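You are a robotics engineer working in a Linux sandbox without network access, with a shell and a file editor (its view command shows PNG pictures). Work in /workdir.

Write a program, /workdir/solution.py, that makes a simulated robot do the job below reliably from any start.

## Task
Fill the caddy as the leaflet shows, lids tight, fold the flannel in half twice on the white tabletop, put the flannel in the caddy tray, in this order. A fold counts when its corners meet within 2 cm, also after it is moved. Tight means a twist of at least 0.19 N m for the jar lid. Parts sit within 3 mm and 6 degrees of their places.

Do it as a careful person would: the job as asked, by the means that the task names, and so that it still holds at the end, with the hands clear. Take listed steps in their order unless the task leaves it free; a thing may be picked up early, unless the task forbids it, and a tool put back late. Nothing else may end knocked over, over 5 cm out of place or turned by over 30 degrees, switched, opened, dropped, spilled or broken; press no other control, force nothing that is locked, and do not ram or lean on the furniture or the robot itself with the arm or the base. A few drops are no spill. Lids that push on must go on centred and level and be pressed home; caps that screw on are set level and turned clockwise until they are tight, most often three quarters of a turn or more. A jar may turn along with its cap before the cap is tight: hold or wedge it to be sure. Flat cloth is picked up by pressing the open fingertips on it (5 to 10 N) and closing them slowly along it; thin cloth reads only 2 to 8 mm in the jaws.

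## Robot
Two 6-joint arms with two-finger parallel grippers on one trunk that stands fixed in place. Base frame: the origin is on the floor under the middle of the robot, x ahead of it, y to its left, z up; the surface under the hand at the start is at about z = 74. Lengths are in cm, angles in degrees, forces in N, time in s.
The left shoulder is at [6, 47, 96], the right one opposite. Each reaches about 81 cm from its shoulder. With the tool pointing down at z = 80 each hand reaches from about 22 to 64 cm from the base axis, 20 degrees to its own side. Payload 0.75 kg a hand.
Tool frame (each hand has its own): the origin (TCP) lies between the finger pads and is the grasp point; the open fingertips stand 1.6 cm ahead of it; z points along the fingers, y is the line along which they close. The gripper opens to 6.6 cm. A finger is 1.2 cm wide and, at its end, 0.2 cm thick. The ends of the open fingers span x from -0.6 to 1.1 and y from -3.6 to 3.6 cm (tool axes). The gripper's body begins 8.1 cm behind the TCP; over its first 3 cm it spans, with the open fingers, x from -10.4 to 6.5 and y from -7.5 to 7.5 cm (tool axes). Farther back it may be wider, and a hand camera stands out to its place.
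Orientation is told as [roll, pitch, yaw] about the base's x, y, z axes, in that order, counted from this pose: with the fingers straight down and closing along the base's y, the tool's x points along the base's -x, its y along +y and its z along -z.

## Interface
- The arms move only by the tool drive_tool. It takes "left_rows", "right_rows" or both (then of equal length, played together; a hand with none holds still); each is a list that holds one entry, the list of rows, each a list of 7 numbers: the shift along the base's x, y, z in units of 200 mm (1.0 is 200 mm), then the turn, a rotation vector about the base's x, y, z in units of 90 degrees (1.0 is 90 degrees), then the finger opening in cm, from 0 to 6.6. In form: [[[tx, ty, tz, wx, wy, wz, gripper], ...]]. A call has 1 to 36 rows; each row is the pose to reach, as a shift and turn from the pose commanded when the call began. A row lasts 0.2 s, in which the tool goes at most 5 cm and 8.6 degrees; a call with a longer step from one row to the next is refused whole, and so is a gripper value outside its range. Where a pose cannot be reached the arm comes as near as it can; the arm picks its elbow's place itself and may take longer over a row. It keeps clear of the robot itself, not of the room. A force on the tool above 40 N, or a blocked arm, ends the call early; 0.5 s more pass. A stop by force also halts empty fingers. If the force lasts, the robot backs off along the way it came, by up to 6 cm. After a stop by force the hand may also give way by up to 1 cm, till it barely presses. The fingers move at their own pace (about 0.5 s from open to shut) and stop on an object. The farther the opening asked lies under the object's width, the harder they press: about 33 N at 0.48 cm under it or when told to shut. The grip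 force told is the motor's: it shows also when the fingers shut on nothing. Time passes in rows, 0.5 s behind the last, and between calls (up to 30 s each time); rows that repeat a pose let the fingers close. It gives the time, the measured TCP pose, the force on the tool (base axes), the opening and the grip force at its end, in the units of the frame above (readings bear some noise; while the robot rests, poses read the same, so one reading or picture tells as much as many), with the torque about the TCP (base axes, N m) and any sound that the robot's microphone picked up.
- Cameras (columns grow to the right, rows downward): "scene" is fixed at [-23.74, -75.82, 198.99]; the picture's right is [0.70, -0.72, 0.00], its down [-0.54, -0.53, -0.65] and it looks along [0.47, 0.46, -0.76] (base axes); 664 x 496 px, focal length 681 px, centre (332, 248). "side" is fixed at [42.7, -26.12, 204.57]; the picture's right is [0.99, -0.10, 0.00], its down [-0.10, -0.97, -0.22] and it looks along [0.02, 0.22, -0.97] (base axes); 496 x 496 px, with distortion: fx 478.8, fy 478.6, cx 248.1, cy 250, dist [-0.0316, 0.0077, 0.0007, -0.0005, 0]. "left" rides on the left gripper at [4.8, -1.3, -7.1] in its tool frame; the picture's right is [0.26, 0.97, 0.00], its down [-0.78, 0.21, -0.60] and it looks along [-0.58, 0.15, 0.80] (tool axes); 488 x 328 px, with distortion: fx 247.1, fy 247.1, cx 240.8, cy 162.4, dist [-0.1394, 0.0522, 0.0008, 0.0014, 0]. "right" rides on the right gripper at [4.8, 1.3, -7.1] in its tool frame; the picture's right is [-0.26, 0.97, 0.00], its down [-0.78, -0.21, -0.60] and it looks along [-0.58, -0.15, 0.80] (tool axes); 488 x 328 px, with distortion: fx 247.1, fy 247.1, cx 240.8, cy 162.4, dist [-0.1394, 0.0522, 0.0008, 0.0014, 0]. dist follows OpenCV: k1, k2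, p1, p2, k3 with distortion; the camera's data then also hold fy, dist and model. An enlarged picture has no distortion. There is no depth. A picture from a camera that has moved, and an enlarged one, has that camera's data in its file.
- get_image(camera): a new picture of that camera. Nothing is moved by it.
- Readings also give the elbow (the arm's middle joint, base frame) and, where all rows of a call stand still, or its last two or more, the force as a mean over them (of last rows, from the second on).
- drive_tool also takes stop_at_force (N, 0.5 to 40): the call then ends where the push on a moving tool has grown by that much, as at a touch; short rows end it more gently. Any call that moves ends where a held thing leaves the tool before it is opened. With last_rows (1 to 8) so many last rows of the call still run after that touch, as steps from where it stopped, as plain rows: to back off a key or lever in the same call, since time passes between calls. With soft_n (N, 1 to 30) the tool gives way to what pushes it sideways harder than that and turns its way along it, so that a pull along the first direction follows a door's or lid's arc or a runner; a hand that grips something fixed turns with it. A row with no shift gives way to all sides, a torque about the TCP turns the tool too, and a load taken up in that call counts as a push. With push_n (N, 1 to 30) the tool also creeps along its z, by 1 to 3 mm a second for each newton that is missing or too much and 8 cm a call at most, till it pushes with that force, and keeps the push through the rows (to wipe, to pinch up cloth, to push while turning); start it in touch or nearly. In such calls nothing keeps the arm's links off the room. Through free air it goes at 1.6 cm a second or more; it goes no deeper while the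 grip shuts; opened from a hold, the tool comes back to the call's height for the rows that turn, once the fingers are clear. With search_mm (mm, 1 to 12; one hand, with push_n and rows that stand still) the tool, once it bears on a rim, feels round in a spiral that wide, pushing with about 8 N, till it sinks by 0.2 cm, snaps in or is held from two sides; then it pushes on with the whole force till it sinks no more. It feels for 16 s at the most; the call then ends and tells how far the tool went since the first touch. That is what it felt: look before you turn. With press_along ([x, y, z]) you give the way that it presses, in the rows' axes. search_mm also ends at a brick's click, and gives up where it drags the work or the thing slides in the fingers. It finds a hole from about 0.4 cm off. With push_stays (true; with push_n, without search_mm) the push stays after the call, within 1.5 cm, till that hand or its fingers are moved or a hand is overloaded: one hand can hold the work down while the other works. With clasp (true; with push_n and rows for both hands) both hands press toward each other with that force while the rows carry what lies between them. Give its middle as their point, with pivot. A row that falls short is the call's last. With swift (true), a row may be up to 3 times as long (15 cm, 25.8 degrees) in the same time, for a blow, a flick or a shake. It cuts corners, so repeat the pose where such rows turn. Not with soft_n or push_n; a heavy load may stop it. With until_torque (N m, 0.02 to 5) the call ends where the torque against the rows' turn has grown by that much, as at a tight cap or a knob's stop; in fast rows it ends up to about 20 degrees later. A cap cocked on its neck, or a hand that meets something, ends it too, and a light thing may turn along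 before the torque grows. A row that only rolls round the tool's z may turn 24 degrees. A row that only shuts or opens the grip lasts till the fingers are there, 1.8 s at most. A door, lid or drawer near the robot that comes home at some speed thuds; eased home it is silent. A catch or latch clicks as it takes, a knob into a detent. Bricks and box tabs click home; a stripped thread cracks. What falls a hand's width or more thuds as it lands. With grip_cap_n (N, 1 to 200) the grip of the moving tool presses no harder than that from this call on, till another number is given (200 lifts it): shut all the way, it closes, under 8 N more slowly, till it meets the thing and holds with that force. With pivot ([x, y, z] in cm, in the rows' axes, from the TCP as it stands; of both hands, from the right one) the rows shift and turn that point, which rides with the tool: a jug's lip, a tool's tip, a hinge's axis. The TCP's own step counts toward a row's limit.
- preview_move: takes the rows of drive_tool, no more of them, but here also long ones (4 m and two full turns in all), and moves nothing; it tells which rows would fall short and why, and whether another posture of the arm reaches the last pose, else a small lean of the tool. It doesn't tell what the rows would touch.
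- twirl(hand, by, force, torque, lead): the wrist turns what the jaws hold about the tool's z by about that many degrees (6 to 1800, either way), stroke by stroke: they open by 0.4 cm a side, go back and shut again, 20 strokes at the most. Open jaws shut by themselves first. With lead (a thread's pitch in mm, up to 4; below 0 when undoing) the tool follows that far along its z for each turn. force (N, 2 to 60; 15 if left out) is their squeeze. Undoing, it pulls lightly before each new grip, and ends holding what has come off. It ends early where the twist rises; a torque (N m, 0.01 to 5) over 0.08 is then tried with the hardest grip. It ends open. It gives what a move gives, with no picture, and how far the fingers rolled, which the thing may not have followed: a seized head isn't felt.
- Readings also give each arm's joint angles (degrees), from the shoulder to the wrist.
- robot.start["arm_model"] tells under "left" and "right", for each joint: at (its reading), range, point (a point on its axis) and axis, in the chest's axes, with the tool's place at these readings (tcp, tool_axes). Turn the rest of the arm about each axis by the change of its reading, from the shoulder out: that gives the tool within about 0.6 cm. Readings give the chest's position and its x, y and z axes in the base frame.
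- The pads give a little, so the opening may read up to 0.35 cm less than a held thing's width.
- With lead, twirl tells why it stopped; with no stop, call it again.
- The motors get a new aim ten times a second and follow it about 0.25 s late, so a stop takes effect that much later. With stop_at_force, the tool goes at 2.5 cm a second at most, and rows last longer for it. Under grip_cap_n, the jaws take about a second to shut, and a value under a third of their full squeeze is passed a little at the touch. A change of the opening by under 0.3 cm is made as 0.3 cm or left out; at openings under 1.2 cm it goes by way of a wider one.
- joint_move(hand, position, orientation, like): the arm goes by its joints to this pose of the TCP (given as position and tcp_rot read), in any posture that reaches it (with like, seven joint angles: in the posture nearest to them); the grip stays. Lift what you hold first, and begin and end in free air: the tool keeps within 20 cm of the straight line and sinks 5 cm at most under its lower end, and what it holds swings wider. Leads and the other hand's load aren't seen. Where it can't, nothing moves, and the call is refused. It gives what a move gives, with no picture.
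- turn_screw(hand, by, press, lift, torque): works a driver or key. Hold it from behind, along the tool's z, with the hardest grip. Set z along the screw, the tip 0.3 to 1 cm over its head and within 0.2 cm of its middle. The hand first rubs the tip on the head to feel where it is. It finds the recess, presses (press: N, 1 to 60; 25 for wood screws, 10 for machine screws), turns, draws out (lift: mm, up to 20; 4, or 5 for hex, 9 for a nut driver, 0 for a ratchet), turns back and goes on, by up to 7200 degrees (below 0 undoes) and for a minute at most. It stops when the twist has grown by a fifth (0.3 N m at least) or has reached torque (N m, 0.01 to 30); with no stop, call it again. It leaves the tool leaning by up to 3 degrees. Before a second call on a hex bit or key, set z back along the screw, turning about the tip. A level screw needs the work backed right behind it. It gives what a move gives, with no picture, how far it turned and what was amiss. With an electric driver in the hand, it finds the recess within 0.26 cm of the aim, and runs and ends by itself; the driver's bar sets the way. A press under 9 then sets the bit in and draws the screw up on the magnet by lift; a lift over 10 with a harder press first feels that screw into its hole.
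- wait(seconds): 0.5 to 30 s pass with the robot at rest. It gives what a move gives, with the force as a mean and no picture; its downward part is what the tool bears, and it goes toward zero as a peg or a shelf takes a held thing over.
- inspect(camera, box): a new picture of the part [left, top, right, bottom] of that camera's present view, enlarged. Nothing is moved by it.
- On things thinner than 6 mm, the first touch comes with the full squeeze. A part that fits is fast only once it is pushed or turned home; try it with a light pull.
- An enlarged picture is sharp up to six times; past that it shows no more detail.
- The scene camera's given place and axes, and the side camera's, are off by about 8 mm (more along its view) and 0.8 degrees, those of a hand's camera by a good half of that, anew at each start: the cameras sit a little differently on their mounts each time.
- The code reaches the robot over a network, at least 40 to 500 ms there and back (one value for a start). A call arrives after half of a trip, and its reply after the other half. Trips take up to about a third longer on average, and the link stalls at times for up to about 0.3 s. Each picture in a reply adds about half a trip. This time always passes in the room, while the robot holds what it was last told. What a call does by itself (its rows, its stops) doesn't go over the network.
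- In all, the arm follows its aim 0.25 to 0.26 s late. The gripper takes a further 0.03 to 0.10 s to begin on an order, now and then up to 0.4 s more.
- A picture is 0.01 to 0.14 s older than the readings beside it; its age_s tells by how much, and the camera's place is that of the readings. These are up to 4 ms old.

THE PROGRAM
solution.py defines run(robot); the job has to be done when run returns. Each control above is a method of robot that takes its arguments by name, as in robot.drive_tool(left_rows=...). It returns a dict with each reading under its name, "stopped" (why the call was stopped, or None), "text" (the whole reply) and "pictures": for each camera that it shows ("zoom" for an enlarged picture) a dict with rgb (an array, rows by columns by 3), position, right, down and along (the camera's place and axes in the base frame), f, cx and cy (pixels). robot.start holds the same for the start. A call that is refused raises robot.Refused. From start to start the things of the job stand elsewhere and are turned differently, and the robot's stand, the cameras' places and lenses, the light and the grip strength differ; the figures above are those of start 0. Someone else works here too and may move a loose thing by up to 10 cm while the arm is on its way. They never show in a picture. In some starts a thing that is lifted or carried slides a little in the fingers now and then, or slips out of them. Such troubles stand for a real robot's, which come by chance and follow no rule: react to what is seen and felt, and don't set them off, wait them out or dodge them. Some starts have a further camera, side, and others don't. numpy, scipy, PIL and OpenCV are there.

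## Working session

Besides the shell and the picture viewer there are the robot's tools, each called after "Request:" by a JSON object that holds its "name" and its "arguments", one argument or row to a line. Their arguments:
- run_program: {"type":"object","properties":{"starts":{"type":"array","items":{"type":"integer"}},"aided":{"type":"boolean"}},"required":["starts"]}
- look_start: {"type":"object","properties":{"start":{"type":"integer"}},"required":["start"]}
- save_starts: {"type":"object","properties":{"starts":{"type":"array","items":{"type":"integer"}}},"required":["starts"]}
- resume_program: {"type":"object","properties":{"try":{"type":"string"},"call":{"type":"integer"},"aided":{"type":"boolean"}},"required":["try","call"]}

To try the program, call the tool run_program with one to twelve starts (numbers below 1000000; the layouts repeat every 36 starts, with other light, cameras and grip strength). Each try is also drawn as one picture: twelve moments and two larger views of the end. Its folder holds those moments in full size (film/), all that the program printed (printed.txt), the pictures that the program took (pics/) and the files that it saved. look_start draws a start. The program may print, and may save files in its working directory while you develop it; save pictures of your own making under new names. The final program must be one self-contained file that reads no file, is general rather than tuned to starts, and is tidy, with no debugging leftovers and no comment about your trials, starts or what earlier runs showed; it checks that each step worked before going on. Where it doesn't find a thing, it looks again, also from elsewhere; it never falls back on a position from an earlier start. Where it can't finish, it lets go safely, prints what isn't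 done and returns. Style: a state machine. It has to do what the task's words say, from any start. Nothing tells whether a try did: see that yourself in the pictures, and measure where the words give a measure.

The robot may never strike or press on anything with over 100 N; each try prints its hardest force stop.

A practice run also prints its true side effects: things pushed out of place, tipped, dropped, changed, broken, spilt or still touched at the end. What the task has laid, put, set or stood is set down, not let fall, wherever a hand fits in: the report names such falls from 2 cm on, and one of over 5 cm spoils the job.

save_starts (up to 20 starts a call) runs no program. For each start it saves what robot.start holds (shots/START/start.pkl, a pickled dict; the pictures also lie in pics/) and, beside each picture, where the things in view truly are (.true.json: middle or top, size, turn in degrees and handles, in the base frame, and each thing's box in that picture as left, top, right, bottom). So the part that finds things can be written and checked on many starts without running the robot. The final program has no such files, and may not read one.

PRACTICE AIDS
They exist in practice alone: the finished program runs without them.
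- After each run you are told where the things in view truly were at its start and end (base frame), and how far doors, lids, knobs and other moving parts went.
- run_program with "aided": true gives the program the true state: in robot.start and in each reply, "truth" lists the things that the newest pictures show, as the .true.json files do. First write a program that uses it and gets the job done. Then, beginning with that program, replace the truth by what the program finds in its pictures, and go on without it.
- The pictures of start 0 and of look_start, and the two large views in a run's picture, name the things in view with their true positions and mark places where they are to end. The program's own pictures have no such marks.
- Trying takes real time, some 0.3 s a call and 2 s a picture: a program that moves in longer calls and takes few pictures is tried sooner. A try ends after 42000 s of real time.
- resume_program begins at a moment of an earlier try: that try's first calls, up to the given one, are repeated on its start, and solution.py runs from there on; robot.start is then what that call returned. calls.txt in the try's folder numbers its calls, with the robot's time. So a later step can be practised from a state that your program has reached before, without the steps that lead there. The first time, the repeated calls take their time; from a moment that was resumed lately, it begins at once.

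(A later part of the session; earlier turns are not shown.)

```bash
cd /workdir && cat dev/cl0.py dev/cl3.py dev/cl4.py dev/cl5.py dev/cl6.py dev/cl8.py dev/exp30.py
```

```text
def edge_at(view,p,inward):
    s=np.arange(-4,4,.05); P=at_height(p,74.1)+s[:,None]*inward
    m=sample(view.material('purple'),view.project(P))>.5
    return P[np.argmax(m)]
def tip_pose(R,p):
    low=max((R@np.array([x,0,1.6]))[2]*-1 for x in (-.6,.6))
    o=np.array(p,float)-R@np.array([0,0,1.6]); o[2]=p[2]+low
    return frame(R,o)
COMPL=np.radians([0.14,0.14,0.11,0.42,0.40,0.4])
def pressed(arm,q,force):
    return q+COMPL*arm.kin.torques(q,-force*UP,carry(arm.pose_at(q),[0,0,1.6]))
def save(name,view,scale=1):
    cv2.imwrite(name+'.jpg',(np.clip(view.image,0,1.1)**.8/1.08*255).astype(np.uint8)[:,:,::-1])
def corners_true(robot,eyes):
    T=robot.truth; c=T['caddy']; M=eyes.caddy@inverse(table_pose(*c['centre'][:2],c['yaw']))
    return carry(M,T['flannel']['own_corners'])
def both(rig,goals,pace=3.5,grip=None):
    rig.follow({a:a.route(g if isinstance(g,list) else [g],pace) for a,g in goals.items()},None if grip is None else {a:grip for a in goals})
def press_on(rig,paths,F):
    cmd={a:[pressed(a,c,F) for c in a.commands(p)] for a,p in paths.items()}
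    s=rig.play(cmd)
    if s: dbg('STOP',s)
def pinch(rig,spec,w,F=7):
    both(rig,{a:[tip_pose(R,g+5*UP),tip_pose(R,g+1.5*UP)] for a,(R,g) in spec.items()},grip=w)
    both(rig,{a:tip_pose(R,g+.3*UP) for a,(R,g) in spec.items()},pace=1)
    press_on(rig,{a:a.line(tip_pose(R,g),1.0) for a,(R,g) in spec.items()},F)
    dbg('pressed',*[a.place-tip_pose(*spec[a])[:3,3] for a in spec],*[a.force for a in spec])
    s=rig.play({a:[a.q+a.lag]*9 for a in spec},{a:np.linspace(w,0,7)[1:] for a in spec}); dbg('width',s,*[a.width for a in spec])
def arc(a,b,h,n):
    t=np.linspace(0,1,n+1)[1:]; s=(1-np.cos(np.pi*t))/2
    return a+(b-a)*s[:,None]+h*(1-np.abs(2*s-1)**1.5)[:,None]*UP
def shot(robot,eyes,name,at,r=22):
    save(name+'_a',eyes.look('scene',at,r)); C=corners_true(robot,eyes); dbg(name,C.ravel(),robot.truth['flannel'].get('lies_open')); return C
def away(rig):
    both(rig,{a:[shifted(a.pose,8*UP),frame(hand_rotation(a.bearing(p)),p)] for a,p in ((rig.left,np.array([32,38,100.])),(rig.right,np.array([24,-76,102.])))})
def drag(robot,rig,eyes,x=23.9,y=1.0):
    L,Rr=rig.left,rig.right; eyes.look('scene'); C=corners_true(robot,eyes)
    lean=math.radians(10); RS={L:hand_rotation(-math.pi/2,lean),Rr:hand_rotation(math.pi/2,lean)}
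    along=unit(at_height(C[0]-C[1],0)); inward=np.cross(along,UP); W=28.8
    a={L:at_height(C[0]+3*inward-2.5*along,74.2),Rr:at_height(C[1]+3*inward+2.5*along,74.2)}
    b={L:np.array([x+3,y+W/2-2.5,74.2]),Rr:np.array([x+3,y+2.5-W/2,74.2])}
    both(rig,{k:[tip_pose(RS[k],a[k]+12*UP),tip_pose(RS[k],a[k]+1*UP)] for k in a},grip=2.0)
    press_on(rig,{k:k.line(tip_pose(RS[k],a[k]),1.0) for k in a},5)
    press_on(rig,{k:[k.joints_for(tip_pose(RS[k],p)) for p in np.linspace(a[k],b[k],14)] for k in a},5)
    both(rig,{k:tip_pose(RS[k],b[k]+3*UP) for k in a},1.5)
    eyes.look('scene'); return corners_true(robot,eyes)
def pinch2(rig,spec,w,F=7,out=.7,still=1.0):
    """spec: arm -> (R, edge point, outward)"""
    g={a:at_height(e+(out-w/2)*o,74.15) for a,(R,e,o) in spec.items()}; RS={a:spec[a][0] for a in spec}
    both(rig,{a:[tip_pose(RS[a],g[a]+6*UP),tip_pose(RS[a],g[a]+1.8*UP)] for a in spec},grip=w)
    both(rig,{a:tip_pose(RS[a],g[a]+.5*UP) for a in spec},pace=1)
    press_on(rig,{a:a.line(tip_pose(RS[a],g[a]),1.0) for a in spec},F)
    n=8; end={a:g[a]-still*w/2*spec[a][2] for a in spec}
    cmd={a:[pressed(a,c,F) for c in a.commands([a.joints_for(tip_pose(RS[a],p)) for p in np.linspace(g[a],end[a],n+1)[1:]])] for a in spec}
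    s=rig.play({a:c+c[-1:]*2 for a,c in cmd.items()},{a:np.linspace(w,0,n+1)[1:] for a in spec})
    if s: press_on(rig,{a:a.line(tip_pose(RS[a],end[a]),1.0,least=4) for a in spec},F)
    dbg('width',(s or '')[:40],*[a.width for a in spec],*[carry(a.pose,[0,0,1.6])-end[a] for a in spec])
    return end
def peek(robot,eyes,name,at,r=15):
    save(name,eyes.look('side' if 'side' in eyes.fixed else 'scene',at,r)); eyes.look('scene'); C=corners_true(robot,eyes); dbg(name,C.ravel(),robot.truth['flannel'].get('lies_open')); return C
def spread(C): return max(length(a-b) for a in C for b in C)
def pinch3(rig,spec,w,F=7,z=74.15,n=8):
    """spec: arm -> (R, centre point)"""
    g={a:at_height(spec[a][1],z) for a in spec}; RS={a:spec[a][0] for a in spec}
    both(rig,{a:[tip_pose(RS[a],g[a]+6*UP),tip_pose(RS[a],g[a]+2.2*UP)] for a in spec},grip=w)
    both(rig,{a:tip_pose(RS[a],g[a]+.7*UP) for a in spec},pace=1)
    press_on(rig,{a:a.line(tip_pose(RS[a],g[a]),1.0) for a in spec},F); z0=[a.place-tip_pose(RS[a],g[a])[:3,3] for a in spec]
    s=rig.play({a:[a.q+a.lag]*(n+3) for a in spec},{a:np.linspace(w,0,n+1)[1:] for a in spec})
    if s: press_on(rig,{a:a.line(tip_pose(RS[a],g[a]),1.0,least=4) for a in spec},F)
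    dbg('width',(s or '')[:40],*[a.width for a in spec],*z0,*[a.place-tip_pose(RS[a],g[a])[:3,3] for a in spec])
    return g
def lay_path(end,d,hang,run,h,n=22):
    """tips' path that ends at end (+h) after running along d"""
    u=np.linspace(0,1,n)[:,None]
    return end-run*d*(1-u)+UP*(h+(hang-h)*np.sqrt(np.clip(1-u**2,0,1))*.5+(hang-h)*(1-u)*.5)
def tips(rig,RS,P): rig.follow({k:[k.joints_for(tip_pose(RS[k],p)) for p in P[k]] for k in P})
CELL=1.485
def expect(C,O=None): pass
def tips_of(arm,pose=None):
    return carry(arm.pose if pose is None else pose,[[0,s*(arm.width/2+.1),1.6] for s in (-1,1)])
def level(rig,arm,R,g,F=4):
    h=[]; rig.move(arm,tip_pose(R,g+5*UP),grip=6.6)
    for k,s in enumerate((-1,1)):
        P=shifted(tip_pose(R@rot_x(s*math.radians(4)),g),.24*UP)
        rig.move(arm,shifted(P,1.0*UP),pace=1.2); press_on(rig,{arm:arm.line(P,.4,least=4)},F); h.append(tips_of(arm)[k,2]); rig.move(arm,shifted(arm.pose,1.2*UP),pace=1.2)
    return R@rot_x((h[0]-h[1])/6.8),np.mean(h),math.degrees((h[0]-h[1])/6.8)
def ridge(rig,arm,R,g,w,F,step=.35,fade=None):
    rig.move(arm,tip_pose(R,g+3.5*UP),grip=w); rig.move(arm,tip_pose(R,g+.6*UP),pace=1.2); rig.settle(arm,tip_pose(R,g+.5*UP),1.6,.07,2)
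    cs=arm.commands(arm.line(tip_pose(R,g),.4,least=3)); rig.play({arm:[pressed(arm,c,F) for c in cs]}); c=cs[-1]; off=tip(arm)-g
    ws=np.linspace(w,0,int(w/step)+1)[1:]; Fs=[F if fade is None else np.interp(x,[w-3.1,w-2.3],[fade,F]) for x in ws]
    if rig.play({arm:[pressed(arm,c,f) for f in Fs+Fs[-1:]*2]},{arm:ws}): rig.play({arm:[pressed(arm,c,Fs[-1])]*5},{arm:0})
    return off
def stretch(rig,C,by=.8):
    L,Rr=rig.left,rig.right; along=unit(at_height(C[3]+C[0]-C[2]-C[1],0))
def fold_one(robot,rig,eyes,xend=41,yend=0,w=4.0):
    L,Rr=rig.left,rig.right
    C=drag(robot,rig,eyes,27); lean=math.radians(14); along=unit(at_height(C[3]+C[0]-C[2]-C[1],0))
    both(rig,{k:shifted(k.pose,6*UP) for k in rig.arms})
    e={L:(C[3]+C[0])/2-3.3*along,Rr:(C[2]+C[1])/2+3.3*along}; RS={L:hand_rotation(heading(-along),lean),Rr:hand_rotation(heading(along),lean)}
    both(rig,{k:[tip_pose(RS[k],e[k]+10*UP)] for k in e}); a=pinch3(rig,{k:(RS[k],e[k]) for k in e},w,7)
    RS={L:hand_rotation(-math.pi/2,lean),Rr:hand_rotation(math.pi/2,lean)}; half=11.55+.1
    both(rig,{k:tip_pose(RS[k],a[k]+16*UP) for k in e},1.5)
    P={k:taut(np.array([xend,yend+s*half,74.15]),X,18,14,.7) for k,s in ((L,1),(Rr,-1))}
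    both(rig,{k:tip_pose(RS[k],P[k][0]+2*UP) for k in e},1.5); tips(rig,RS,P)
    rig.play({k:[k.q+k.lag]*4 for k in a},{k:[1,2,3,4] for k in a})
    both(rig,{k:shifted(k.pose,4*UP+X) for k in a},1.5); away(rig)
    expect([[xend-13.5,yend+s*14.8,74] for s in (1,-1,-1,1)]); C=truec(robot,eyes); dbg('GAP1',(C[3]-C[0]).round(1)[:2],(C[2]-C[1]).round(1)[:2],'len',length(C[0]-C[1]),length(C[3]-C[2])); return C
def jaw_pose(R0,inner,o,w,tilt):
    """inner fingertip's low corner at inner; the outer finger lies toward o, lower by tilt"""
    R=turn(np.cross(UP,o)*tilt)@R0; s=np.sign(R[:,1]@o)
    c=min(([x,-s*(w/2+.1),1.6] for x in (-.6,.6)),key=lambda c:(R@c)[2]); mid=R@np.array([0,c[1],1.6])
    return frame(R,np.array([inner[0]-mid[0],inner[1]-mid[1],inner[2]-(R@c)[2]]))
def low_tip(arm,o):
    P=arm.pose; s=np.sign(P[:3,1]@o); return carry(P,[[x,s*(arm.width/2+.1),1.6] for x in (-.6,.6)])[:,2].min()
def hem(robot,eyes,rig,arm,R0,e,o,w=4.4,d=3.4,F=7,gap=0.0,top=9,touch=True,t=.23,name=None):
    inner=at_height(e-d*o,74+t); zo=74.0; rig.move(arm,jaw_pose(R0,inner+4*UP,o,w,0),grip=w)
    if touch:
        h=[]
        for tilt,side,z in ((0,-o,74+t),(.09,o,74+.09*(w+.2))):
            P=jaw_pose(R0,at_height(inner,z),o,w,tilt); rig.move(arm,shifted(P,1.1*UP),pace=1.2); press_on(rig,{arm:arm.line(P,.4,least=4)},4); h.append(low_tip(arm,side)); rig.move(arm,shifted(arm.pose,.8*UP),pace=1.2)
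        inner[2],zo=h
    def P(x): return jaw_pose(R0,inner,o,x,min(math.radians(top),math.atan((inner[2]-zo-gap)/(x+.2))))
    rig.move(arm,shifted(P(w),.7*UP),pace=1.2); rig.settle(arm,shifted(P(w),.6*UP),1.6,.07,2); press_on(rig,{arm:arm.line(P(w),.4,least=4)},F)
    log=['t%.2f'%(inner[2]-zo),'g%.2f/%.2f'%(low_tip(arm,-o)-inner[2],low_tip(arm,o)-zo)]
    ws=np.linspace(w,0,int(w/.35)+1)[1:]; cs=[pressed(arm,c,F) for c in arm.commands([arm.joints_for(P(x)) for x in ws])]
    if rig.play({arm:cs+cs[-1:]*2},{arm:ws}): log.append('stop'); rig.play({arm:cs[-1:]*5},{arm:0})
    log.append('W%.2f'%arm.width)
    if name: save(name,eyes.look(arm.side,carry(arm.pose,[0,0,.6]),4))
    return log
def curl(robot,rig,eyes,C,kind,side=1.6):
    L,Rr=rig.left,rig.right; along=unit(at_height(C[3]+C[0]-C[2]-C[1],0)); fw=np.cross(along,UP)
    spec={k:(hand_rotation(heading(fw),math.radians(6)),c+side*fw-s*along*{1:1.3,2:2*CELL}[kind]) for k,c,s in ((L,C[0],1),(Rr,C[1],-1))}
    both(rig,{k:tip_pose(R,g+8*UP) for k,(R,g) in spec.items()}); pinch3(rig,spec,4.0,6)
    rig.play({k:[k.q+k.lag]*5 for k in spec}); both(rig,{k:shifted(k.pose,.8*UP) for k in spec},1); rig.play({k:[k.q+k.lag]*4 for k in spec},{k:[1,2,3,4] for k in spec}); both(rig,{k:shifted(k.pose,7*UP) for k in spec})
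def fold_near(robot,rig,eyes,kind=0,xend=30,yend=1,w=4.0,mid=(39.5,1.5),off=0):
    L,Rr=rig.left,rig.right
    C=drag(robot,rig,eyes,27); lean=math.radians(14); both(rig,{k:shifted(k.pose,6*UP) for k in rig.arms})
    if kind:
        curl(robot,rig,eyes,C,kind); D=truec(robot,eyes); dbg('CURL',(D-C)[:2].round(1).tolist())
        fw=unit(at_height(np.cross(D[3]-D[2],UP),0)); C=D.copy(); C[0]=D[3]-29.7*fw; C[1]=D[2]-29.7*fw
    along=unit(at_height(C[3]+C[0]-C[2]-C[1],0))
    e={L:(C[3]+C[0])/2-3.3*along,Rr:(C[2]+C[1])/2+3.3*along}; RS={L:hand_rotation(heading(-along),lean),Rr:hand_rotation(heading(along),lean)}
    both(rig,{k:[tip_pose(RS[k],e[k]+10*UP)] for k in e}); a=pinch3(rig,{k:(RS[k],e[k]) for k in e},w,7)
    RS={L:hand_rotation(-math.pi/2,lean),Rr:hand_rotation(math.pi/2,lean)}; half=11.55+.1
    both(rig,{k:tip_pose(RS[k],a[k]+16*UP) for k in e},1.5)
    P={k:taut(np.array([xend,yend+s*half,74.15]),-X,18,14,.7) for k,s in ((L,1),(Rr,-1))}
    both(rig,{k:tip_pose(RS[k],P[k][0]+2*UP) for k in e},1.5); tips(rig,RS,P)
    rig.play({k:[k.q+k.lag]*4 for k in a},{k:[1,2,3,4] for k in a})
    both(rig,{k:shifted(k.pose,7*UP-X) for k in a},1.5)
    expect([[xend+13.5,yend+s*14.8,74] for s in (1,-1,-1,1)]); C=truec(robot,eyes); along=unit(at_height(C[3]+C[0]-C[2]-C[1],0)); G=np.array([C[3]-C[0],C[2]-C[1]]).round(1).tolist()
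    rotate_strip(rig,C.mean(0)-7*np.cross(along,UP),heading(along),np.array([*mid,74]),0,9,off); away(rig)
    C=truec(robot,eyes); dbg('GAP1',G,'z',(C[:,2]-74).round(1)); return C
def turn_page(robot,rig,eyes,C,sr=1.5,sl=12.3,fwd=10,h=1.5,k=0.0,rad=.92,**kw):
    L,Rr=rig.left,rig.right; fw=unit(at_height(C[3]+C[0]-C[2]-C[1],0)); lf=np.cross(UP,fw); lean=math.radians(23)
    far=C[[0,3]]; e=far.mean(0)+fw*(max(far@fw)-far.mean(0)@fw); e=e+lf*(max(far@lf)-e@lf)
    RS={L:hand_rotation(heading(lf),lean,heading(-lf)),Rr:hand_rotation(heading(-lf),lean,heading(lf))}; d=kw.get('d',3.4)
    rig.move(Rr,tip_pose(RS[Rr],e+sr*lf-2*fw+9*UP)); log=hem(robot,eyes,rig,Rr,RS[Rr],e+sr*lf,fw,name='r',**kw); D=truec(robot,eyes)[[0,3]]-tip(Rr)
    log.append(np.stack([D@fw,D[:,2]],1).round(1).tolist())
    rig.move(Rr,shifted(Rr.pose,.4*UP),pace=1)
    rig.move(L,tip_pose(RS[L],e+sl*lf-2*fw+9*UP)); log+=hem(robot,eyes,rig,L,RS[L],e+sl*lf,fw,name='l',d=3.4)
    both(rig,{a:tip_at(turn(np.cross(fw,UP)*math.radians(12))@RS[a],tip(a)+6*fw+1.5*UP) for a in rig.arms},1.2); expect(C+6*fw); C=truec(robot,eyes)
    A={a:tip(a) for a in rig.arms}; R0={a:a.pose[:3,:3] for a in rig.arms}; R1={a:turn(np.cross(fw,UP)*math.radians(fwd))@hand_rotation(heading(s*lf),math.radians(17),heading(-s*lf)) for a,s in ((L,1),(Rr,-1))}
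    def targets(D): return {a:at_height(D[[1,2]].mean(0)+s*lf+(d+k)*fw,74+h) for a,s in ((L,sl),(Rr,sr))}
    B=targets(C); us=np.linspace(0,1,25)[1:]
    def pose(a,u):
        r=length((B[a]-A[a])[:2])/2; p=A[a]+(B[a]+1.5*fw+1.5*UP-A[a])*(1-math.cos(math.pi*u))/2+rad*r*math.sin(math.pi*u)*UP
        return tip_at(turn(turn_of(R1[a]@R0[a].T)*min(1,1.5*u))@R0[a],p)
    rig.follow({a:[a.joints_for(pose(a,u)) for u in us[:8]] for a in rig.arms}); D=truec(robot,eyes); log.append(length(D[[0,3]]-tip(Rr)).round(1))
    rig.follow({a:[a.joints_for(pose(a,u)) for u in us[8:]] for a in rig.arms}); D=truec(robot,eyes); B=targets(D); log.append('slid%.1f'%((D-C)[1]@fw))
    both(rig,{a:tip_at(R1[a],B[a]) for a in B},1.0); D=truec(robot,eyes); log.append('slid%.1f'%((D-C)[1]@fw))
    rig.play({a:[a.q+a.lag]*5 for a in B},{a:[1.2,2.4,3.6,4.8,4.8] for a in B})
    both(rig,{a:shifted(a.pose,-7*a.pose[:3,2]+1*fw) for a in B},1.5); away(rig)
    expect([C[1]]*4,[C[1],C[1]+14.8*fw,C[1]+14.8*(fw+lf),C[1]+14.8*lf]); G=truec(robot,eyes); save('s1',eyes.look('scene',C[1]+7*(fw+lf),12))
    dbg('PAGE',*log); dbg('FOLD2',report(G,fw,lf),'z1',G[1,2]-74,'SPREAD',spread(G)); return G
rad=math.radians
def zs(D): return (D[:,2]-74).round(1).tolist()
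def edge_pinch(rig,arm,R0,e,o,w,d,zi,F=6,rise=0):
    inner=at_height(e-d*o,74+zi); gap=w-d
    def P(x):
        zo=74.08+rise*np.clip((w-gap-.15-x)/1.0,0,1)
        return jaw_pose(R0,inner,o,x,float(np.clip(math.atan((inner[2]-zo)/(x+.2)),-rad(15)*min(1,x/1.5),rad(8))))
    rig.move(arm,shifted(P(w),8*UP),shifted(P(w),2.5*UP),grip=w); rig.settle(arm,shifted(P(w),1.5*UP),1.6,.1,2); press_on(rig,{arm:arm.line(P(w),.5,least=4)},F)
    ws=np.linspace(w,0,int(w/.35)+1)[1:]; cs=[pressed(arm,c,F) for c in arm.commands([arm.joints_for(P(x)) for x in ws])]
    if rig.play({arm:cs+cs[-1:]*2},{arm:ws}): rig.play({arm:cs[-1:]*5},{arm:0})
    return ['L%.2f'%arm.width]
def bite(rig,eyes,g,lf,leanr=33,wr=5.5,name=None):
    L,Rr=rig.left,rig.right; RR=hand_rotation(heading(-lf),rad(leanr),heading(lf)); back=-RR[:,2]
    rig.move(Rr,tip_pose(RR,g+14*back-4*lf),tip_pose(RR,g+6*back),grip=wr)
    rig.move(Rr,tip_pose(RR,g+.4*UP),pace=1.2); rig.settle(Rr,tip_pose(RR,g),1.6,.1,2)
    if name: save(name,eyes.look('right'))
    if rig.set_grip(Rr,0,10): rig.set_grip(Rr,0,4)
    rig.set_grip(Rr,0,2); log=['R%.2f'%Rr.width]
    rig.set_grip(L,3.5,3); rig.move(L,shifted(L.pose,5*UP+3*lf),pace=2); rig.move(L,frame(hand_rotation(0),(32,38,100)))
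< truncated lines 194-223 >
...,tray+v*(Lh-7.4)+.2*UP,v,Lh+1,out=4,ss=(1,-1)); rig.move(A,shifted(A.pose,4*UP),frame(hand_rotation(.5),(32,-2,96)))
    G=truec(robot,eyes); save('c4',eyes.look('scene',tray,13)); T=robot.truth['caddy']; cad=eyes.M@table_pose(*T['centre'][:2],T['yaw'])
    dbg('CARRY',*log,'hang',Lh,spread(D),'corners',(carry(inverse(cad),G)-[0,4.6,.95]).round(1).tolist(),'SPREAD',spread(G))
def rel(C,v):
    D=C-C[1]; return ' '.join('%.1f/%.1f'%(-D[k]@v,D[k]@np.cross(v,UP)) for k in (2,0,3))+' s%.2f'%spread(C)
def fold_strip(robot,rig,eyes,xend=30,yend=1,w=4.0,off=0):
    L,Rr=rig.left,rig.right
    C=drag(robot,rig,eyes,27); lean=rad(14); both(rig,{k:shifted(k.pose,6*UP) for k in rig.arms}); along=unit(at_height(C[3]+C[0]-C[2]-C[1],0))
    e={L:(C[3]+C[0])/2-3.3*along+off*X,Rr:(C[2]+C[1])/2+3.3*along+off*X}; RS={L:hand_rotation(heading(-along),lean),Rr:hand_rotation(heading(along),lean)}
    both(rig,{k:[tip_pose(RS[k],e[k]+10*UP)] for k in e}); a=pinch3(rig,{k:(RS[k],e[k]) for k in e},w,7)
    RS={L:hand_rotation(-math.pi/2,lean),Rr:hand_rotation(math.pi/2,lean)}; half=11.65
    both(rig,{k:tip_pose(RS[k],a[k]+16*UP) for k in e},1.5)
    P={k:taut(np.array([xend,yend+s*half,74.15]),-X,18,14,.7) for k,s in ((L,1),(Rr,-1))}
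    both(rig,{k:tip_pose(RS[k],P[k][0]+2*UP) for k in e},1.5); tips(rig,RS,P)
    rig.play({k:[k.q+k.lag]*4 for k in a},{k:[1,2,3,4] for k in a})
    both(rig,{k:shifted(k.pose,7*UP-X) for k in a},1.5)
    expect([[xend+13.5,yend+s*14.8,74] for s in (1,-1,-1,1)]); C=truec(robot,eyes); dbg('GAP1',np.array([C[3]-C[0],C[2]-C[1]]).round(1).tolist()); return C
def ruck(robot,rig,eyes,C,p=1.0,span=6.0,F=4,w=6.6):
    L,Rr=rig.left,rig.right; u=unit(at_height(C[3]+C[0]-C[2]-C[1],0)); m=C.mean(0)-7.3*np.cross(u,UP); S={L:1,Rr:-1}
    RS={k:hand_rotation(heading(s*u),rad(24),heading(-s*u)) for k,s in S.items()}
    def P(k,x,z=0): return tip_pose(RS[k],at_height(m+S[k]*x*u,74.22+z))
    both(rig,{k:[P(k,span+9,9),P(k,span,1.5)] for k in S},grip=w)
    press_on(rig,{k:k.line(P(k,span),.6,least=4) for k in S},F)
    press_on(rig,{k:[k.joints_for(P(k,x)) for x in np.linspace(span,span-p-.15,8)] for k in S},F); D=truec(robot,eyes)
    both(rig,{k:[P(k,span-p,1.5),P(k,span+5,8)] for k in S},2); rig.move(L,frame(hand_rotation(0),(32,38,100))); E=truec(robot,eyes)
    dbg('RUCK',((D-C)@u).round(1),((E-C)@u).round(1)); save('t0',eyes.look('scene',m,15)); return E
def lay2(robot,eyes,rig,A,end,v,Lh,lam=8,h=.8,drag=2,slope=41,fw=1.5,log=None,side=0):
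    R=min((hand_rotation(heading(s*v)-math.pi/2,rad(lam),heading(-v)) for s in (1,-1)),key=lambda R:abs(A.joints_for(tip_at(R,end))[5]-A.q[5]))
    R=R@rot_y(rad(side))
    run=(Lh+1-h)/math.tan(rad(slope)); P=[end+h*UP-drag*v-(1-u)*(run*v-(Lh+1-h)*UP) for u in np.linspace(0,1,14)]+[end+h*UP-drag*v*u for u in (.75,.5,.25,0)]
    z=max(tip(A)[2],P[0][2]+2.5); rig.move(A,tip_at(R,at_height(P[0],z)),pace=2.5); rig.move(A,tip_at(R,P[0]),pace=1.5); rig.play({A:A.commands([A.joints_for(tip_at(R,p)) for p in P])})
    log.append('laid '+rel(truec(robot,eyes),v))
    ws=[1,2,3,4,5,6,6]; rig.play({A:A.commands([A.joints_for(tip_at(R,P[-1]+v*w*.4+w*.08*UP)) for w in ws])},{A:ws}); log.append('open '+rel(truec(robot,eyes),v))
    rig.move(A,shifted(A.pose,7*UP+fw*v),pace=2)
def fold_two(robot,rig,eyes,C,p=1.0,w=4.5,F=3,**kw):
    A=rig.right; u=unit(at_height(C[3]+C[0]-C[2]-C[1],0)); out=np.cross(u,UP); m=C.mean(0)-7.3*out; E=ruck(robot,rig,eyes,C,p,max(6,4.4+p)); m=m+((E.mean(0)-m)@u)*u
    R=hand_rotation(heading(out),rad(4)); rig.move(A,tip_pose(R,m+9*UP)); pinch3(rig,{A:(R,m)},w,F,74.25,12); D=truec(robot,eyes); log=['R%.2f'%A.width,((D-E)@u).round(1)]
    rig.play({A:A.commands(A.line(tip_pose(R,at_height(m,89)-2*Y),1.5))}); D=truec(robot,eyes); log.append((D-tip(A))[:,2].round(1)); Lh=float(np.clip(tip(A)[2]-D[:,2].mean(),7,13.5)); save('t3',eyes.look('scene',tip(A)-4*UP,11))
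    v=toward(rad(160)); end=np.array([31,-1,74.2]); lay2(robot,eyes,rig,A,end,v,Lh,log=log,**kw); away(rig)
    lf=np.cross(v,UP); c=end-Lh*v-7*lf; expect([c]*4,[c,c+14.8*v,c+14.8*(lf+v),c+14.8*lf]); G=truec(robot,eyes); save('t4',eyes.look('scene',end-4*v,12))
    dbg('FOLD2',*log,'END',rel(G,v)); return v,end
def carry_spine(robot,rig,eyes,v,end,lam=35,w=3.2,under=.3,**kw):
    A=rig.right; C=truec(robot,eyes); O=carry(eyes.M,robot.truth['flannel']['corners']); e=end+v*(np.sort(O@v)[-2:].mean()-end@v)
    R=min((hand_rotation(heading(s*v)-math.pi/2,rad(lam),heading(-v)) for s in (1,-1)),key=lambda R:abs(A.joints_for(tip_at(R,end))[5])); up=R[:,1]*np.sign(-R[:,1]@v)
    def P(x,d,z=0): return tip_at(R,at_height(e+d*v,74.05+z)+up*(x/2+.1))
    rig.move(A,P(w,1.2,8),P(w,1.2,1.2),grip=w); press_on(rig,{A:A.line(P(w,1.2),.5,least=4)},3); z0=low_tip(A,v)-74.05+.12; rig.move(A,P(w,1.2,z0+.5),pace=.6); rig.settle(A,P(w,1.0,z0),1.6,.04,3)
    rig.play({A:A.commands([A.joints_for(P(w,d,z0)) for d in np.linspace(1.0,-under,5)])})
    ws=np.linspace(w,0,10)[1:]; cs=A.commands([A.joints_for(P(x,-under,z0)) for x in ws])
    if rig.play({A:cs+cs[-1:]*2},{A:ws}): rig.play({A:cs[-1:]*5},{A:0})
    log=['R%.2f'%A.width,'grip '+rel(truec(robot,eyes),v)]; save('c1',eyes.look('right')); a=tip(A); R1=hand_rotation(heading(-R[:,0]))
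    rig.play({A:A.commands(A.route([tip_at(R,a+1.5*UP),tip_at(R1,a+16*UP-4*v)],1.5))}); D=truec(robot,eyes); log.append((D-tip(A))[:,2].round(1)); Lh=float(np.clip(tip(A)[2]-D[:,2].mean(),7,14)); save('c2',eyes.look('scene',tip(A)-5*UP,11))
    T=robot.truth['caddy']; cad=eyes.M@table_pose(*T['centre'][:2],T['yaw']); tray=carry(cad,[0,4.6,.95])
    v=min((cad[:3,0],-cad[:3,0],cad[:3,1]),key=lambda t:abs(wrap(heading(t)-heading(v))))
    lay2(robot,eyes,rig,A,tray+v*(Lh-8.4)+.2*UP,v,Lh,log=log,drag=1.5,fw=0); rig.move(A,shifted(A.pose,4*UP),frame(hand_rotation(.5),(32,-2,96)))
    G=truec(robot,eyes); save('c4',eyes.look('scene',tray,13)); dbg('CARRY',*log,'END',rel(G,v))
def hold_crease(robot,eyes,rig,R,g,lf,log):
    L=rig.left; rig.move(L,tip_pose(R,g+10*UP))
    for k in range(3):
        pinch3(rig,{L:(R,g)},4.0+.6*(k>0),5,74.2); log.append('L%.2f'%L.width)
        if L.width>.33: break
        rig.play({L:L.commands(L.route([tip_pose(R,at_height(g,78.7)),tip_pose(R,at_height(g,76))],1.2))}); rig.set_grip(L,4.6,4)
def fold_tent(robot,rig,eyes,C,sl=12.0,sr=6.8,H=7,lam=10,hl=0,v=172,**kw):
    L,A=rig.left,rig.right; fw=unit(at_height(C[3]+C[0]-C[2]-C[1],0)); lf=np.cross(UP,fw); m=C.mean(0); log=[]
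    RL=hand_rotation(heading(lf),rad(18),heading(-lf)); a=at_height(m+sl*lf,74.25); hold_crease(robot,eyes,rig,RL,a,lf,log)
    rig.play({L:L.commands(L.line(tip_pose(RL,a+H*UP-.8*lf),1.2))}); D=truec(robot,eyes); log.append(((D-C)@fw).round(1)); save('t0',eyes.look('scene',m+6*lf+3*UP,15))
    log+=bite(rig,eyes,at_height(m+sr*lf,74.45),lf)
    D=truec(robot,eyes); log.append((D-tip(A))[[2,1,0,3],2].round(1)); Lh=float(np.clip(tip(A)[2]-D[:,2].mean(),6,10)); save('t3',eyes.look('scene',tip(A)-1*UP,11))
    v=toward(rad(v)); end=np.array([35,-2.5,74.2]); lay2(robot,eyes,rig,A,end,v,Lh,lam=lam,drag=2.5,slope=41,fw=2.5,log=[]); away(rig)
    lf=np.cross(v,UP); c=end-8*v-7*lf; expect([c]*4,[c,c+14.8*v,c+14.8*(lf+v),c+14.8*lf]); G=truec(robot,eyes); save('t4',eyes.look('scene',end,12))
    dbg('FOLD2',*log,'END',rel(G,v)); return v,end
def bulge_pinch(rig,A,R,e,v,w=3.2,under=.8):
    up=R[:,1]*np.sign(-R[:,1]@v)
    def P(x,d,z=0): return tip_pose(R,at_height(e+d*v,74.05+z)+up*(x/2+.1))
    rig.move(A,P(w,1.3,9),P(w,1.3,1.2),grip=w); press_on(rig,{A:A.line(P(w,1.3,-.2),.5,least=4)},3); z0=low_tip(A,v)-74.05+.12; rig.move(A,P(w,1.3,z0+.5),pace=.6); rig.settle(A,P(w,1.0,z0),1.6,.04,3)
    rig.play({A:A.commands([A.joints_for(P(w,d,z0)) for d in np.linspace(1.0,.2,3)])})
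    cs=A.commands([A.joints_for(P(w*(1-u),.2-(under+.2)*u,z0+.25*u)) for u in np.linspace(0,1,10)[1:]])
    if rig.play({A:cs+cs[-1:]*2},{A:np.linspace(w,0,10)[1:]}): rig.play({A:cs[-1:]*5},{A:0})
    return ['L%.2f'%A.width]
def carry_deep(robot,rig,eyes,v,end,side=2.5,H=7.5,back=3.5,lam=10,hl=20,**kw):
    L,A=rig.left,rig.right; C=truec(robot,eyes); O=carry(eyes.M,robot.truth['flannel']['corners']); lf=np.cross(v,UP); m=at_height(O.mean(0),74); m=m+lf*((O@lf).max()-7.4-m@lf); e=m+v*(np.sort(O@v)[-2:].mean()-m@v)
    R0=hand_rotation(heading(-lf),rad(16)); R=turn(np.cross(-v,UP)*rad(9))@R0
    log=bulge_pinch(rig,L,R,e+(7.4-side)*lf,v,**kw)
    if L.width<.1: rig.move(L,shifted(L.pose,3*UP),pace=1.5); log+=hem(robot,eyes,rig,L,R0,e+(7.4-side)*lf,v,3.4,2.6,5,.1,9,False,.46)[2:]
    log.append('grip '+rel(truec(robot,eyes),v)); a=tip(L)
    rig.play({L:L.commands([L.joints_for(tip_at(R0,a+H*math.sin(u*math.pi/2)*UP-back*(1-math.cos(u*math.pi/2))*v)) for u in np.linspace(0,1,10)[1:]])}); save('c0',eyes.look('scene',m+3*UP,12)); log.append('up '+rel(truec(robot,eyes),v))
    g=at_height(tip(L)+(e-tip(L))@lf*lf-.3*lf,75.0); RR=hand_rotation(heading(-lf),rad(33),heading(lf)); b=-RR[:,2]
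    rig.move(A,tip_pose(RR,g+16*b-4*lf),tip_pose(RR,g+9*b+.7*v),grip=6.6); rig.move(A,tip_pose(RR,g+.7*v),pace=1.2); save('c1',eyes.look('right'))
    cs=A.commands([A.joints_for(tip_pose(RR,g+x*v)) for x in np.linspace(.7,0,12)])
    if rig.play({A:cs+cs[-1:]*2},{A:np.linspace(6.6,0,12)}): rig.set_grip(A,0,5)
    log+=['R%.2f'%A.width,'bit '+rel(truec(robot,eyes),v)]
    rig.set_grip(L,3.5,3); rig.move(L,shifted(L.pose,5*UP+3*lf),pace=2); rig.move(L,frame(hand_rotation(0),(32,38,100)))
    R=hand_rotation(heading(-lf),rad(hl),heading(lf)); rig.play({A:A.commands(A.line(tip_pose(R,g+13*UP-3*lf-3*v),1.5))})
    D=truec(robot,eyes); log.append((D-tip(A))[[2,1,0,3],2].round(1)); Lh=float(np.clip(tip(A)[2]-D[:,2].mean(),6,11)); save('c2',eyes.look('scene',tip(A)-1*UP,11))
    T=robot.truth['caddy']; cad=eyes.M@table_pose(*T['centre'][:2],T['yaw']); tray=carry(cad,[0,4.6,.95])
    v=min((cad[:3,0],-cad[:3,0],cad[:3,1],-cad[:3,1]),key=lambda t:abs(wrap(heading(t)-rad(235))))
    lay2(robot,eyes,rig,A,tray+v*(Lh-7.9)+.2*UP,v,Lh,lam=lam,log=[],drag=1.5,fw=1,side=hl); rig.move(A,shifted(A.pose,4*UP),frame(hand_rotation(.5),(32,-2,96)))
    G=truec(robot,eyes); save('c4',eyes.look('scene',tray,13)); dbg('CARRY',*log,'END',rel(G,v))
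def push_x(robot,rig,eyes,m,fw,p=1.6,stop=4.2,F=9,w=2.5):
    L,Rr=rig.left,rig.right; lf=np.cross(UP,fw); S={L:1,Rr:-1}; span=stop+p+w/2
    RS={k:hand_rotation(heading(s*lf),rad(30),heading(-s*lf)) for k,s in S.items()}
    def P(k,x,z=0,y=.8): return tip_pose(RS[k],at_height(m+S[k]*(x*fw+y*lf),74.22+z))
    both(rig,{k:[P(k,span,9,7),P(k,span,1.5)] for k in S},grip=w)
    press_on(rig,{k:k.line(P(k,span),.6,least=4) for k in S},F)
    press_on(rig,{k:[k.joints_for(P(k,x)) for x in np.linspace(span,span-p-.15,8)] for k in S},F)
    both(rig,{k:[P(k,span-p,1.5),P(k,span-p,7,10)] for k in S},2)
def saddle(robot,rig,eyes,C,p=1.6,d=1.7,lean=45,off=1.0,w=4.5,xend=32,rise=1.5):
    L,Rr=rig.left,rig.right; S={L:1,Rr:-1}; fw=unit(at_height(C[3]+C[0]-C[2]-C[1],0)); lf=np.cross(UP,fw); m=at_height(C.mean(0),74); O=carry(eyes.M,robot.truth['flannel']['corners'])
    half=7.45; m=m+half*lf+off*fw; push_x(robot,rig,eyes,m,fw,p); E=truec(robot,eyes); log=['push',((E-C)@fw).round(1)]; m=m+((E-C).mean(0)@fw)*fw
    RS={k:hand_rotation(heading(fw),rad(lean),heading(-s*lf)) for k,s in S.items()}
    def P(k,c,x,R=None):
        R=RS[k] if R is None else R; up=R[:,1]*np.sign(R[2,1]); return tip_at(R,c+up*(x/2+.1))
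    def at(k,dd,z): return at_height(m+S[k]*(half-dd)*lf,74+z)
    both(rig,{k:[P(k,at(k,-5,8),w),P(k,at(k,-1.5,1.6),w)] for k in S},grip=w)
    for k in S: rig.settle(k,P(k,at(k,-.6,.9),w),1.6,.1,2)
    save('t0',eyes.look('scene',m+2*UP,12)); save('r0',eyes.look('right')); save('l0',eyes.look('left'))
    both(rig,{k:P(k,at(k,d,.5),w) for k in S},.8); save('r1',eyes.look('right')); save('l1',eyes.look('left'))
    us=np.linspace(0,1,10)[1:]; cs={k:k.commands([k.joints_for(P(k,at(k,d,.5+rise*u),w*(1-u))) for u in us]) for k in S}
    if rig.play({k:c+c[-1:]*2 for k,c in cs.items()},{k:w*(1-us) for k in S}): rig.play({k:c[-1:]*5 for k,c in cs.items()},{k:0 for k in S})
    log.append('W%.2f/%.2f'%(L.width,Rr.width)); save('t1',eyes.look('scene',m+2*UP,12))
    rig.play({k:k.commands(k.line(P(k,at(k,d-.4,16),0),1.5)) for k in S}); D=truec(robot,eyes); log.append((D-tip(Rr))[[2,1,0,3],2].round(1)); save('t3',eyes.look('scene',m+9*UP,14))
    R2={k:hand_rotation(0,rad(lean),heading(-s*Y)) for k,s in S.items()}; end={k:np.array([xend,m[1]+s*(half-d+.4),74.15]) for k,s in S.items()}
    T={k:taut(end[k],-X,18,14,.6) for k in S}
    both(rig,{k:P(k,T[k][0]+2*UP,0,R2[k]) for k in S},1.5); rig.play({k:k.commands([k.joints_for(P(k,c,0,R2[k])) for c in T[k]]) for k in S}); log.append('laid '+rel(truec(robot,eyes),-X))
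    ws=[.6,1.2,1.8,2.4,2.4,2.4,2.4,2.4,2.4,2.4]; outs=[0,0,0,0,.3,.9,1.6,2.3,3,3.5]
    rig.play({k:k.commands([k.joints_for(P(k,T[k][-1]+o*(s*Y+.3*UP),x,R2[k])) for x,o in zip(ws,outs)]) for k,s in S.items()},{k:ws for k in S})
    away(rig); v=-X; c=np.array([xend+14,m[1]-7.4,74]); expect([c]*4,[c,c+14.8*v,c+14.8*(Y+v),c+14.8*Y]); G=truec(robot,eyes); save('t4',eyes.look('scene',np.array([xend+7,m[1],74]),12))
    dbg('FOLD2',*log,'END',rel(G,v)); return v,np.array([xend,m[1],74])
def tent2(robot,rig,eyes,C,p=1.0,w=5.5,F=6,sl=12.0,sr=6.8,H=6,lam=10,v=172,off=.6,zr=.45):
    L,A=rig.left,rig.right; fw=unit(at_height(C[3]+C[0]-C[2]-C[1],0)); lf=np.cross(UP,fw); m=C.mean(0)+off*fw; log=[]; E=C
    if p:
        push_x(robot,rig,eyes,at_height(m+7.45*lf,74),fw,p,4.0); E=truec(robot,eyes); log=['push',((E-C)@fw).round(1)]; m=m+((E-C).mean(0)@fw)*fw
        rig.move(A,frame(hand_rotation(0),(30,-35,100)))
    RL=hand_rotation(heading(lf),rad(18),heading(-lf)); a=at_height(m+sl*lf,74.25); rig.move(L,tip_pose(RL,a+8*UP)); pinch3(rig,{L:(RL,a)},w,F,74.2,11); log+=['L%.2f'%L.width,((truec(robot,eyes)-C)@fw).round(1)]; save('t1',eyes.look('scene',m+7*lf,13))
    rig.play({L:L.commands(L.line(tip_pose(RL,a+H*UP-.8*lf),1.2))}); D=truec(robot,eyes); log.append(((D-C)@fw).round(1)); save('t0',eyes.look('scene',m+6*lf+3*UP,13))
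    log+=bite(rig,eyes,at_height(m+sr*lf,74+zr),lf,wr=6.4,name='r0')
    D=truec(robot,eyes); log.append((D-tip(A))[[2,1,0,3],2].round(1)); Lh=float(np.clip(tip(A)[2]-D[:,2].mean(),5,10)); save('t3',eyes.look('scene',tip(A)-1*UP,11))
    v=toward(rad(v)); end=np.array([36,-3.5,74.2]); lay2(robot,eyes,rig,A,end,v,Lh,lam=lam,drag=2.5,slope=41,fw=2.5,log=log); away(rig)
    lf=np.cross(v,UP); c=end-8*v-7*lf; expect([c]*4,[c,c+14.8*v,c+14.8*(lf+v),c+14.8*lf]); G=truec(robot,eyes); save('t4',eyes.look('scene',end,12))
    dbg('FOLD2',*log,'END',rel(G,v)); return v,end
VS=[dict(),dict(p=1.6,w=6.6,H=5),dict(p=0,w=6.6,F=5)]
def main(robot):
    robot=Logged(robot); n=counter(); rig=Rig(robot); eyes=Eyes(rig); cached_calibration(robot,rig,eyes); k1=VS[n%len(VS)]; dbg('VAR',n)
    C=fold_near(robot,rig,eyes); v,end=tent2(robot,rig,eyes,C,**k1); carry_deep(robot,rig,eyes,v,end)
```

```bash
cd /workdir && sed -n 22,60p dev/cl4.py; echo -----; cat dev/harness.py dev/calib0.py dev/show.py dev/mk.sh dev/mk2.sh dev/dr.sh dev/grid.sh dev/sum.sh; echo ----; cat dev/exp36.py
```

```text
def lay(rig,A,end,v,Lh,lam=33,h=.9,drag=3,slope=38,out=6,ss=(-1,)):
    R=min((hand_rotation(heading(s*v)-math.pi/2,rad(lam),heading(-v)) for s in ss),key=lambda R:abs(A.joints_for(tip_at(R,end))[5]))
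    run=(Lh+1-h)/math.tan(rad(slope)); P=[end+h*UP-drag*v-(1-u)*(run*v-(Lh+1-h)*UP) for u in np.linspace(0,1,14)]+[end+h*UP-drag*v*u for u in (.75,.5,.25,0)]
    z=max(tip(A)[2],P[0][2]+2.5); rig.move(A,tip_at(R,at_height(P[0],z)),pace=2.5); rig.move(A,tip_at(R,P[0]),pace=1.5); rig.play({A:A.commands([A.joints_for(tip_at(R,p)) for p in P])})
    up=R@np.array([0,1,0]); up*=np.sign(up[2]); ws=[1,2,3,3,3,3,3,3,3,3]; fs=[0,0,0,.5,1.3,2.3,3.4,4.4,5.3,6]
    rig.play({A:A.commands([A.joints_for(tip_at(R,P[-1]+up*w/2+v*f*out/6)) for w,f in zip(ws,fs)])},{A:ws})
    rig.move(A,shifted(A.pose,7*UP),pace=2)
def tent(robot,rig,eyes,C,H=7,sr=6.8,xend=39,w=4.2,d=3.2,rise=0,inner=None,**kw):
    L,Rr=rig.left,rig.right; fw=unit(at_height(C[3]+C[0]-C[2]-C[1],0)); lf=np.cross(UP,fw); m=C.mean(0)
    if inner:
        RL=hand_rotation(heading(lf),rad(18),heading(-lf)); rig.move(L,tip_pose(RL,m+inner*lf+10*UP)); pinch3(rig,{L:(RL,m+inner*lf)},4.0,4,74.25); log=['L%.2f'%L.width]
    else: log=edge_pinch(rig,L,hand_rotation(heading(fw)),m+14.6*lf,lf,w,d,.25,rise=rise)
    rig.play({L:L.commands(L.line(tip_at(turn(np.cross(-lf,UP)*rad(0 if inner else 28))@L.pose[:3,:3],tip(L)+H*UP-(.8 if inner else -.5)*lf),1.2))}); save('t0',eyes.look('scene',m+6*lf+3*UP,15))
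    log+=bite(rig,eyes,at_height(m+sr*lf,74.45),lf)
    D=truec(robot,eyes); log.append((D-tip(Rr))[:,2].round(1).tolist()); save('t3',eyes.look('scene',tip(Rr)-2*UP,11))
    v=toward(rad(220)); lay(rig,Rr,np.array([xend,-2,74.2]),v,9,**kw); away(rig)
    lf=np.cross(v,UP); c=np.array([xend,-2,74])-8.5*v-7*lf; expect([c]*4,[c,c+14.8*v,c+14.8*(lf+v),c+14.8*lf]); G=truec(robot,eyes); save('t4',eyes.look('scene',G.mean(0)+7*(lf+v),12))
    dbg('TENT',*log,(G-G[1]).round(1).tolist(),'SPREAD',spread(G)); return G
def to_tray(robot,rig,eyes,w=4.2,d=3.2,rise=0,H=6.5,side=2.2,back=1.5):
    L,A=rig.left,rig.right; C=truec(robot,eyes); O=carry(eyes.M,robot.truth['flannel']['corners']); m=at_height(O.mean(0),74); u=unit(at_height(O[length(O-C.mean(0)).argmin()]-m,0))
    o=-rot_z(math.pi/4)@u; lf=np.cross(o,UP); e=m+o*(max(O@o)-m@o)
    log=edge_pinch(rig,L,hand_rotation(heading(-lf),rad(18)),e+(7.4-side)*lf,o,w,d,.5,rise=rise)
    rig.play({L:L.commands(L.line(shifted(L.pose,H*UP-back*o),1.2))}); save('c0',eyes.look('scene',m+3*UP,12))
    log+=bite(rig,eyes,at_height(tip(L)+(e-tip(L))@lf*lf-.6*lf,74.9),lf,wr=6.6,name='c1')
    D=truec(robot,eyes); Lh=tip(A)[2]-D[:,2].mean(); save('c2',eyes.look('scene',tip(A)-3*UP,11))
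    T=robot.truth['caddy']; cad=eyes.M@table_pose(*T['centre'][:2],T['yaw']); tray=carry(cad,[0,4.6,.95])
    v=min((cad[:3,0],-cad[:3,0],cad[:3,1]),key=lambda t:abs(wrap(heading(t)-heading(o))))
    Lh=float(np.clip(Lh,7,13)); lay(rig,A,tray+v*(Lh-7.4)+.2*UP,v,Lh+1,out=4,ss=(1,-1)); rig.move(A,shifted(A.pose,4*UP),frame(hand_rotation(.5),(32,-2,96)))
    G=truec(robot,eyes); save('c4',eyes.look('scene',tray,13)); T=robot.truth['caddy']; cad=eyes.M@table_pose(*T['centre'][:2],T['yaw'])
    dbg('CARRY',*log,'hang',Lh,spread(D),'corners',(carry(inverse(cad),G)-[0,4.6,.95]).round(1).tolist(),'SPREAD',spread(G))
-----
# ---- development harness (never part of the final program) ----
import pickle as _pk, time as _tm, os as _os
class Logged:
    def __init__(self, robot):
        self._r = robot; self.start = robot.start; self.Refused = robot.Refused
        self.n = 0; self.truth = {}
        self._f = open('log.pkl', 'wb')
        self._put('start', {}, robot.start)
    def _put(self, name, kw, r):
        d = {k: v for k, v in r.items() if k != 'pictures'}
        d['pictures'] = {c: {k: v for k, v in p.items() if k != 'rgb'} for c, p in r.get('pictures', {}).items()}
        for t in r.get('truth') or []: self.truth[t['name']] = t
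        _pk.dump((self.n, name, kw, d), self._f); self._f.flush()
    def __getattr__(self, name):
        fn = getattr(self._r, name)
        def call(**kw):
            self.n += 1
            try: r = fn(**kw)
            except self.Refused as e:
                self._put(name, kw, {'refused': str(e)}); raise
            self._put(name, kw, r)
            return r
        return call
_dbg = open('debug.txt', 'w')
def dbg(*a):
    with np.printoptions(precision=2, suppress=True, linewidth=200):
        print(*[round(float(x), 2) if isinstance(x, (float, np.floating)) else x for x in a], file=_dbg, flush=True)

def run(robot):
    import traceback
    try: main(robot)
    except Exception: dbg('CRASH',traceback.format_exc()[-700:])
def cached_calibration(robot,rig,eyes,scout):
    key='/workdir/cache/c2_'+'_'.join(str(v) for v in robot.start['left_position']+robot.start['right_position'])
    if _os.path.exists(key):
        eyes.errors,eyes.caddy=_pk.load(open(key,'rb'))
        for arm,errors in zip(rig.arms,eyes.errors.reshape(2,12)): arm.zero,arm.mount=np.radians(errors[:6]),arm.given_mount@nudge(errors[6:])
    else:
        for k in range(3):
            try: scout.calibrate(); break
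            except Trouble as e: dbg('TROUBLE',e)
        _pk.dump((eyes.errors,eyes.caddy),open(key,'wb'))
def counter():
    f='/workdir/cache/count'; import fcntl
    with open(f,'a+') as h:
        fcntl.flock(h,fcntl.LOCK_EX); h.seek(0); n=len(h.read()); h.write('x')
    return n
_shown=[0]
def show(name,view,part,pose):
    im=(np.clip(view.image,0,1.1)**.8/1.08*255).astype(np.uint8)[:,:,::-1].copy()
    e=part.edges(view,pose) if part else caddy_edges(view,pose); uv=view.project(carry(pose,e.points)); c=sample(view.clear,uv)
    for p,k in zip(uv,c):
        if k>.5: cv2.circle(im,tuple(int(round(x)) for x in p),1,(0,0,255) if part is not SIEVE else (0,255,0),-1)
    _shown[0]+=1; n='%03d_%s_%s'%(_shown[0],name,part.name if part else ''); cv2.imwrite(n+'.jpg',im)
    d=dict(vars(view)); d['maps']={}; d['image']=d['image'].astype(np.float16); d.pop('features'); d['clear']=d['clear'].astype(np.uint8); _pk.dump((d,pose),open(n+'.pk','wb'))
NAME={JAR:'soaking jar',SIEVE:'ring sieve',LID:'jar lid',BOTTLE:'silver wash bottle',CAP:'bottle cap',LOUPE:'eye loupe',BRUSH:'ring brush'}
def tell(robot,eyes,*names):
    T=robot.truth
    if 'caddy' not in T: return
    c=T['caddy']; M=inverse(table_pose(*c['centre'][:2],c['yaw']))
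    for n in names:
        t=T.get(n)
        if t: dbg('TRUE',n,carry(M,t['centre']),t['centre'],t.get('tilt'),t.get('foot_top_z'))
def spin(robot):
    T=robot.truth
    return ((T['soaking jar']['yaw']-T['jar lid']['yaw'])%360,T['jar lid']['yaw']) if 'jar lid' in T and 'soaking jar' in T else ''
def report_trouble(job,state,trouble):
    dbg('TROUBLE',job.robot.n,state.__name__,trouble,[(a.place,a.width) for a in job.rig.arms])
    if job.eyes.caddy is not None:
        for c in ('left','right','scene'): show('trouble',job.eyes.look(c),None,job.eyes.caddy)
    if job.to_do and job.to_do[0] in NAME: tell(job.robot,job.eyes,NAME[job.to_do[0]])
#!/bin/bash
cd /workdir; rm -f cache/count; cat src/*.py dev/harness.py dev/calib0.py dev/cl0.py dev/cl1.py dev/cl2.py dev/cl3.py dev/cl4.py dev/cl5.py dev/cl6.py dev/cl7.py dev/cl8.py "$@" > solution.py; python3 -m py_compile solution.py && echo ok
#!/bin/bash
cd /workdir; rm -f cache/count; cat src/*.py dev/harness.py dev/calib0.py dev/show.py "$@" > solution.py; python3 -m py_compile solution.py && echo ok
#!/bin/bash
cd /workdir; python3 dev/dry.py ${1:-1} 2>&1 | awk '/^dry|Error|Trace|File/{print; n=0; next} {if(n++<4) print}' | head -40
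#!/bin/bash
# usage: grid.sh RUN scale name1 name2 ...
cd /workdir; r=$1; sc=$2; shift 2; python3 - <<P
import glob,cv2,numpy as np,re
ds=glob.glob('runs/${r}_*'); names="$*".split()
def var(d):
    m=re.search(r'VAR (\d+)',open(d+'/debug.txt').read()); return int(m.group(1)) if m else 0
rows=[]; W,H=int(664*$sc),int(496*$sc)
for d in sorted(ds,key=var):
    row=[]
    for n in names:
        im=cv2.imread(f'{d}/{n}.jpg'); im=np.zeros((H,W,3),np.uint8) if im is None else cv2.resize(im,(W,H),interpolation=cv2.INTER_AREA)
        cv2.putText(im,f'{var(d)}:{d.split("start")[1]} {n}',(3,14),0,.5,(0,200,255),1); row.append(im)
    rows.append(np.hstack(row))
cv2.imwrite('view/m.png',np.vstack(rows))
P
#!/bin/bash
# usage: sum.sh RUN pattern
cd /workdir; for d in $(ls -d runs/$1_*); do echo -n "${d#runs/*start}: "; grep -E "$2" $d/debug.txt | tr -s ' ' | tr '\n' '|' | sed "s/'//g"; echo; done | sort -k3 -n
----
def main(robot):
    robot=Logged(robot); job=Job(robot); cached_calibration(robot,job.rig,job.eyes,job.scout); job.calibrated=True; job.run()
    job.scout.park(job.rig.right); job.eyes.look('scene'); tell(robot,job.eyes,*NAME.values())
```

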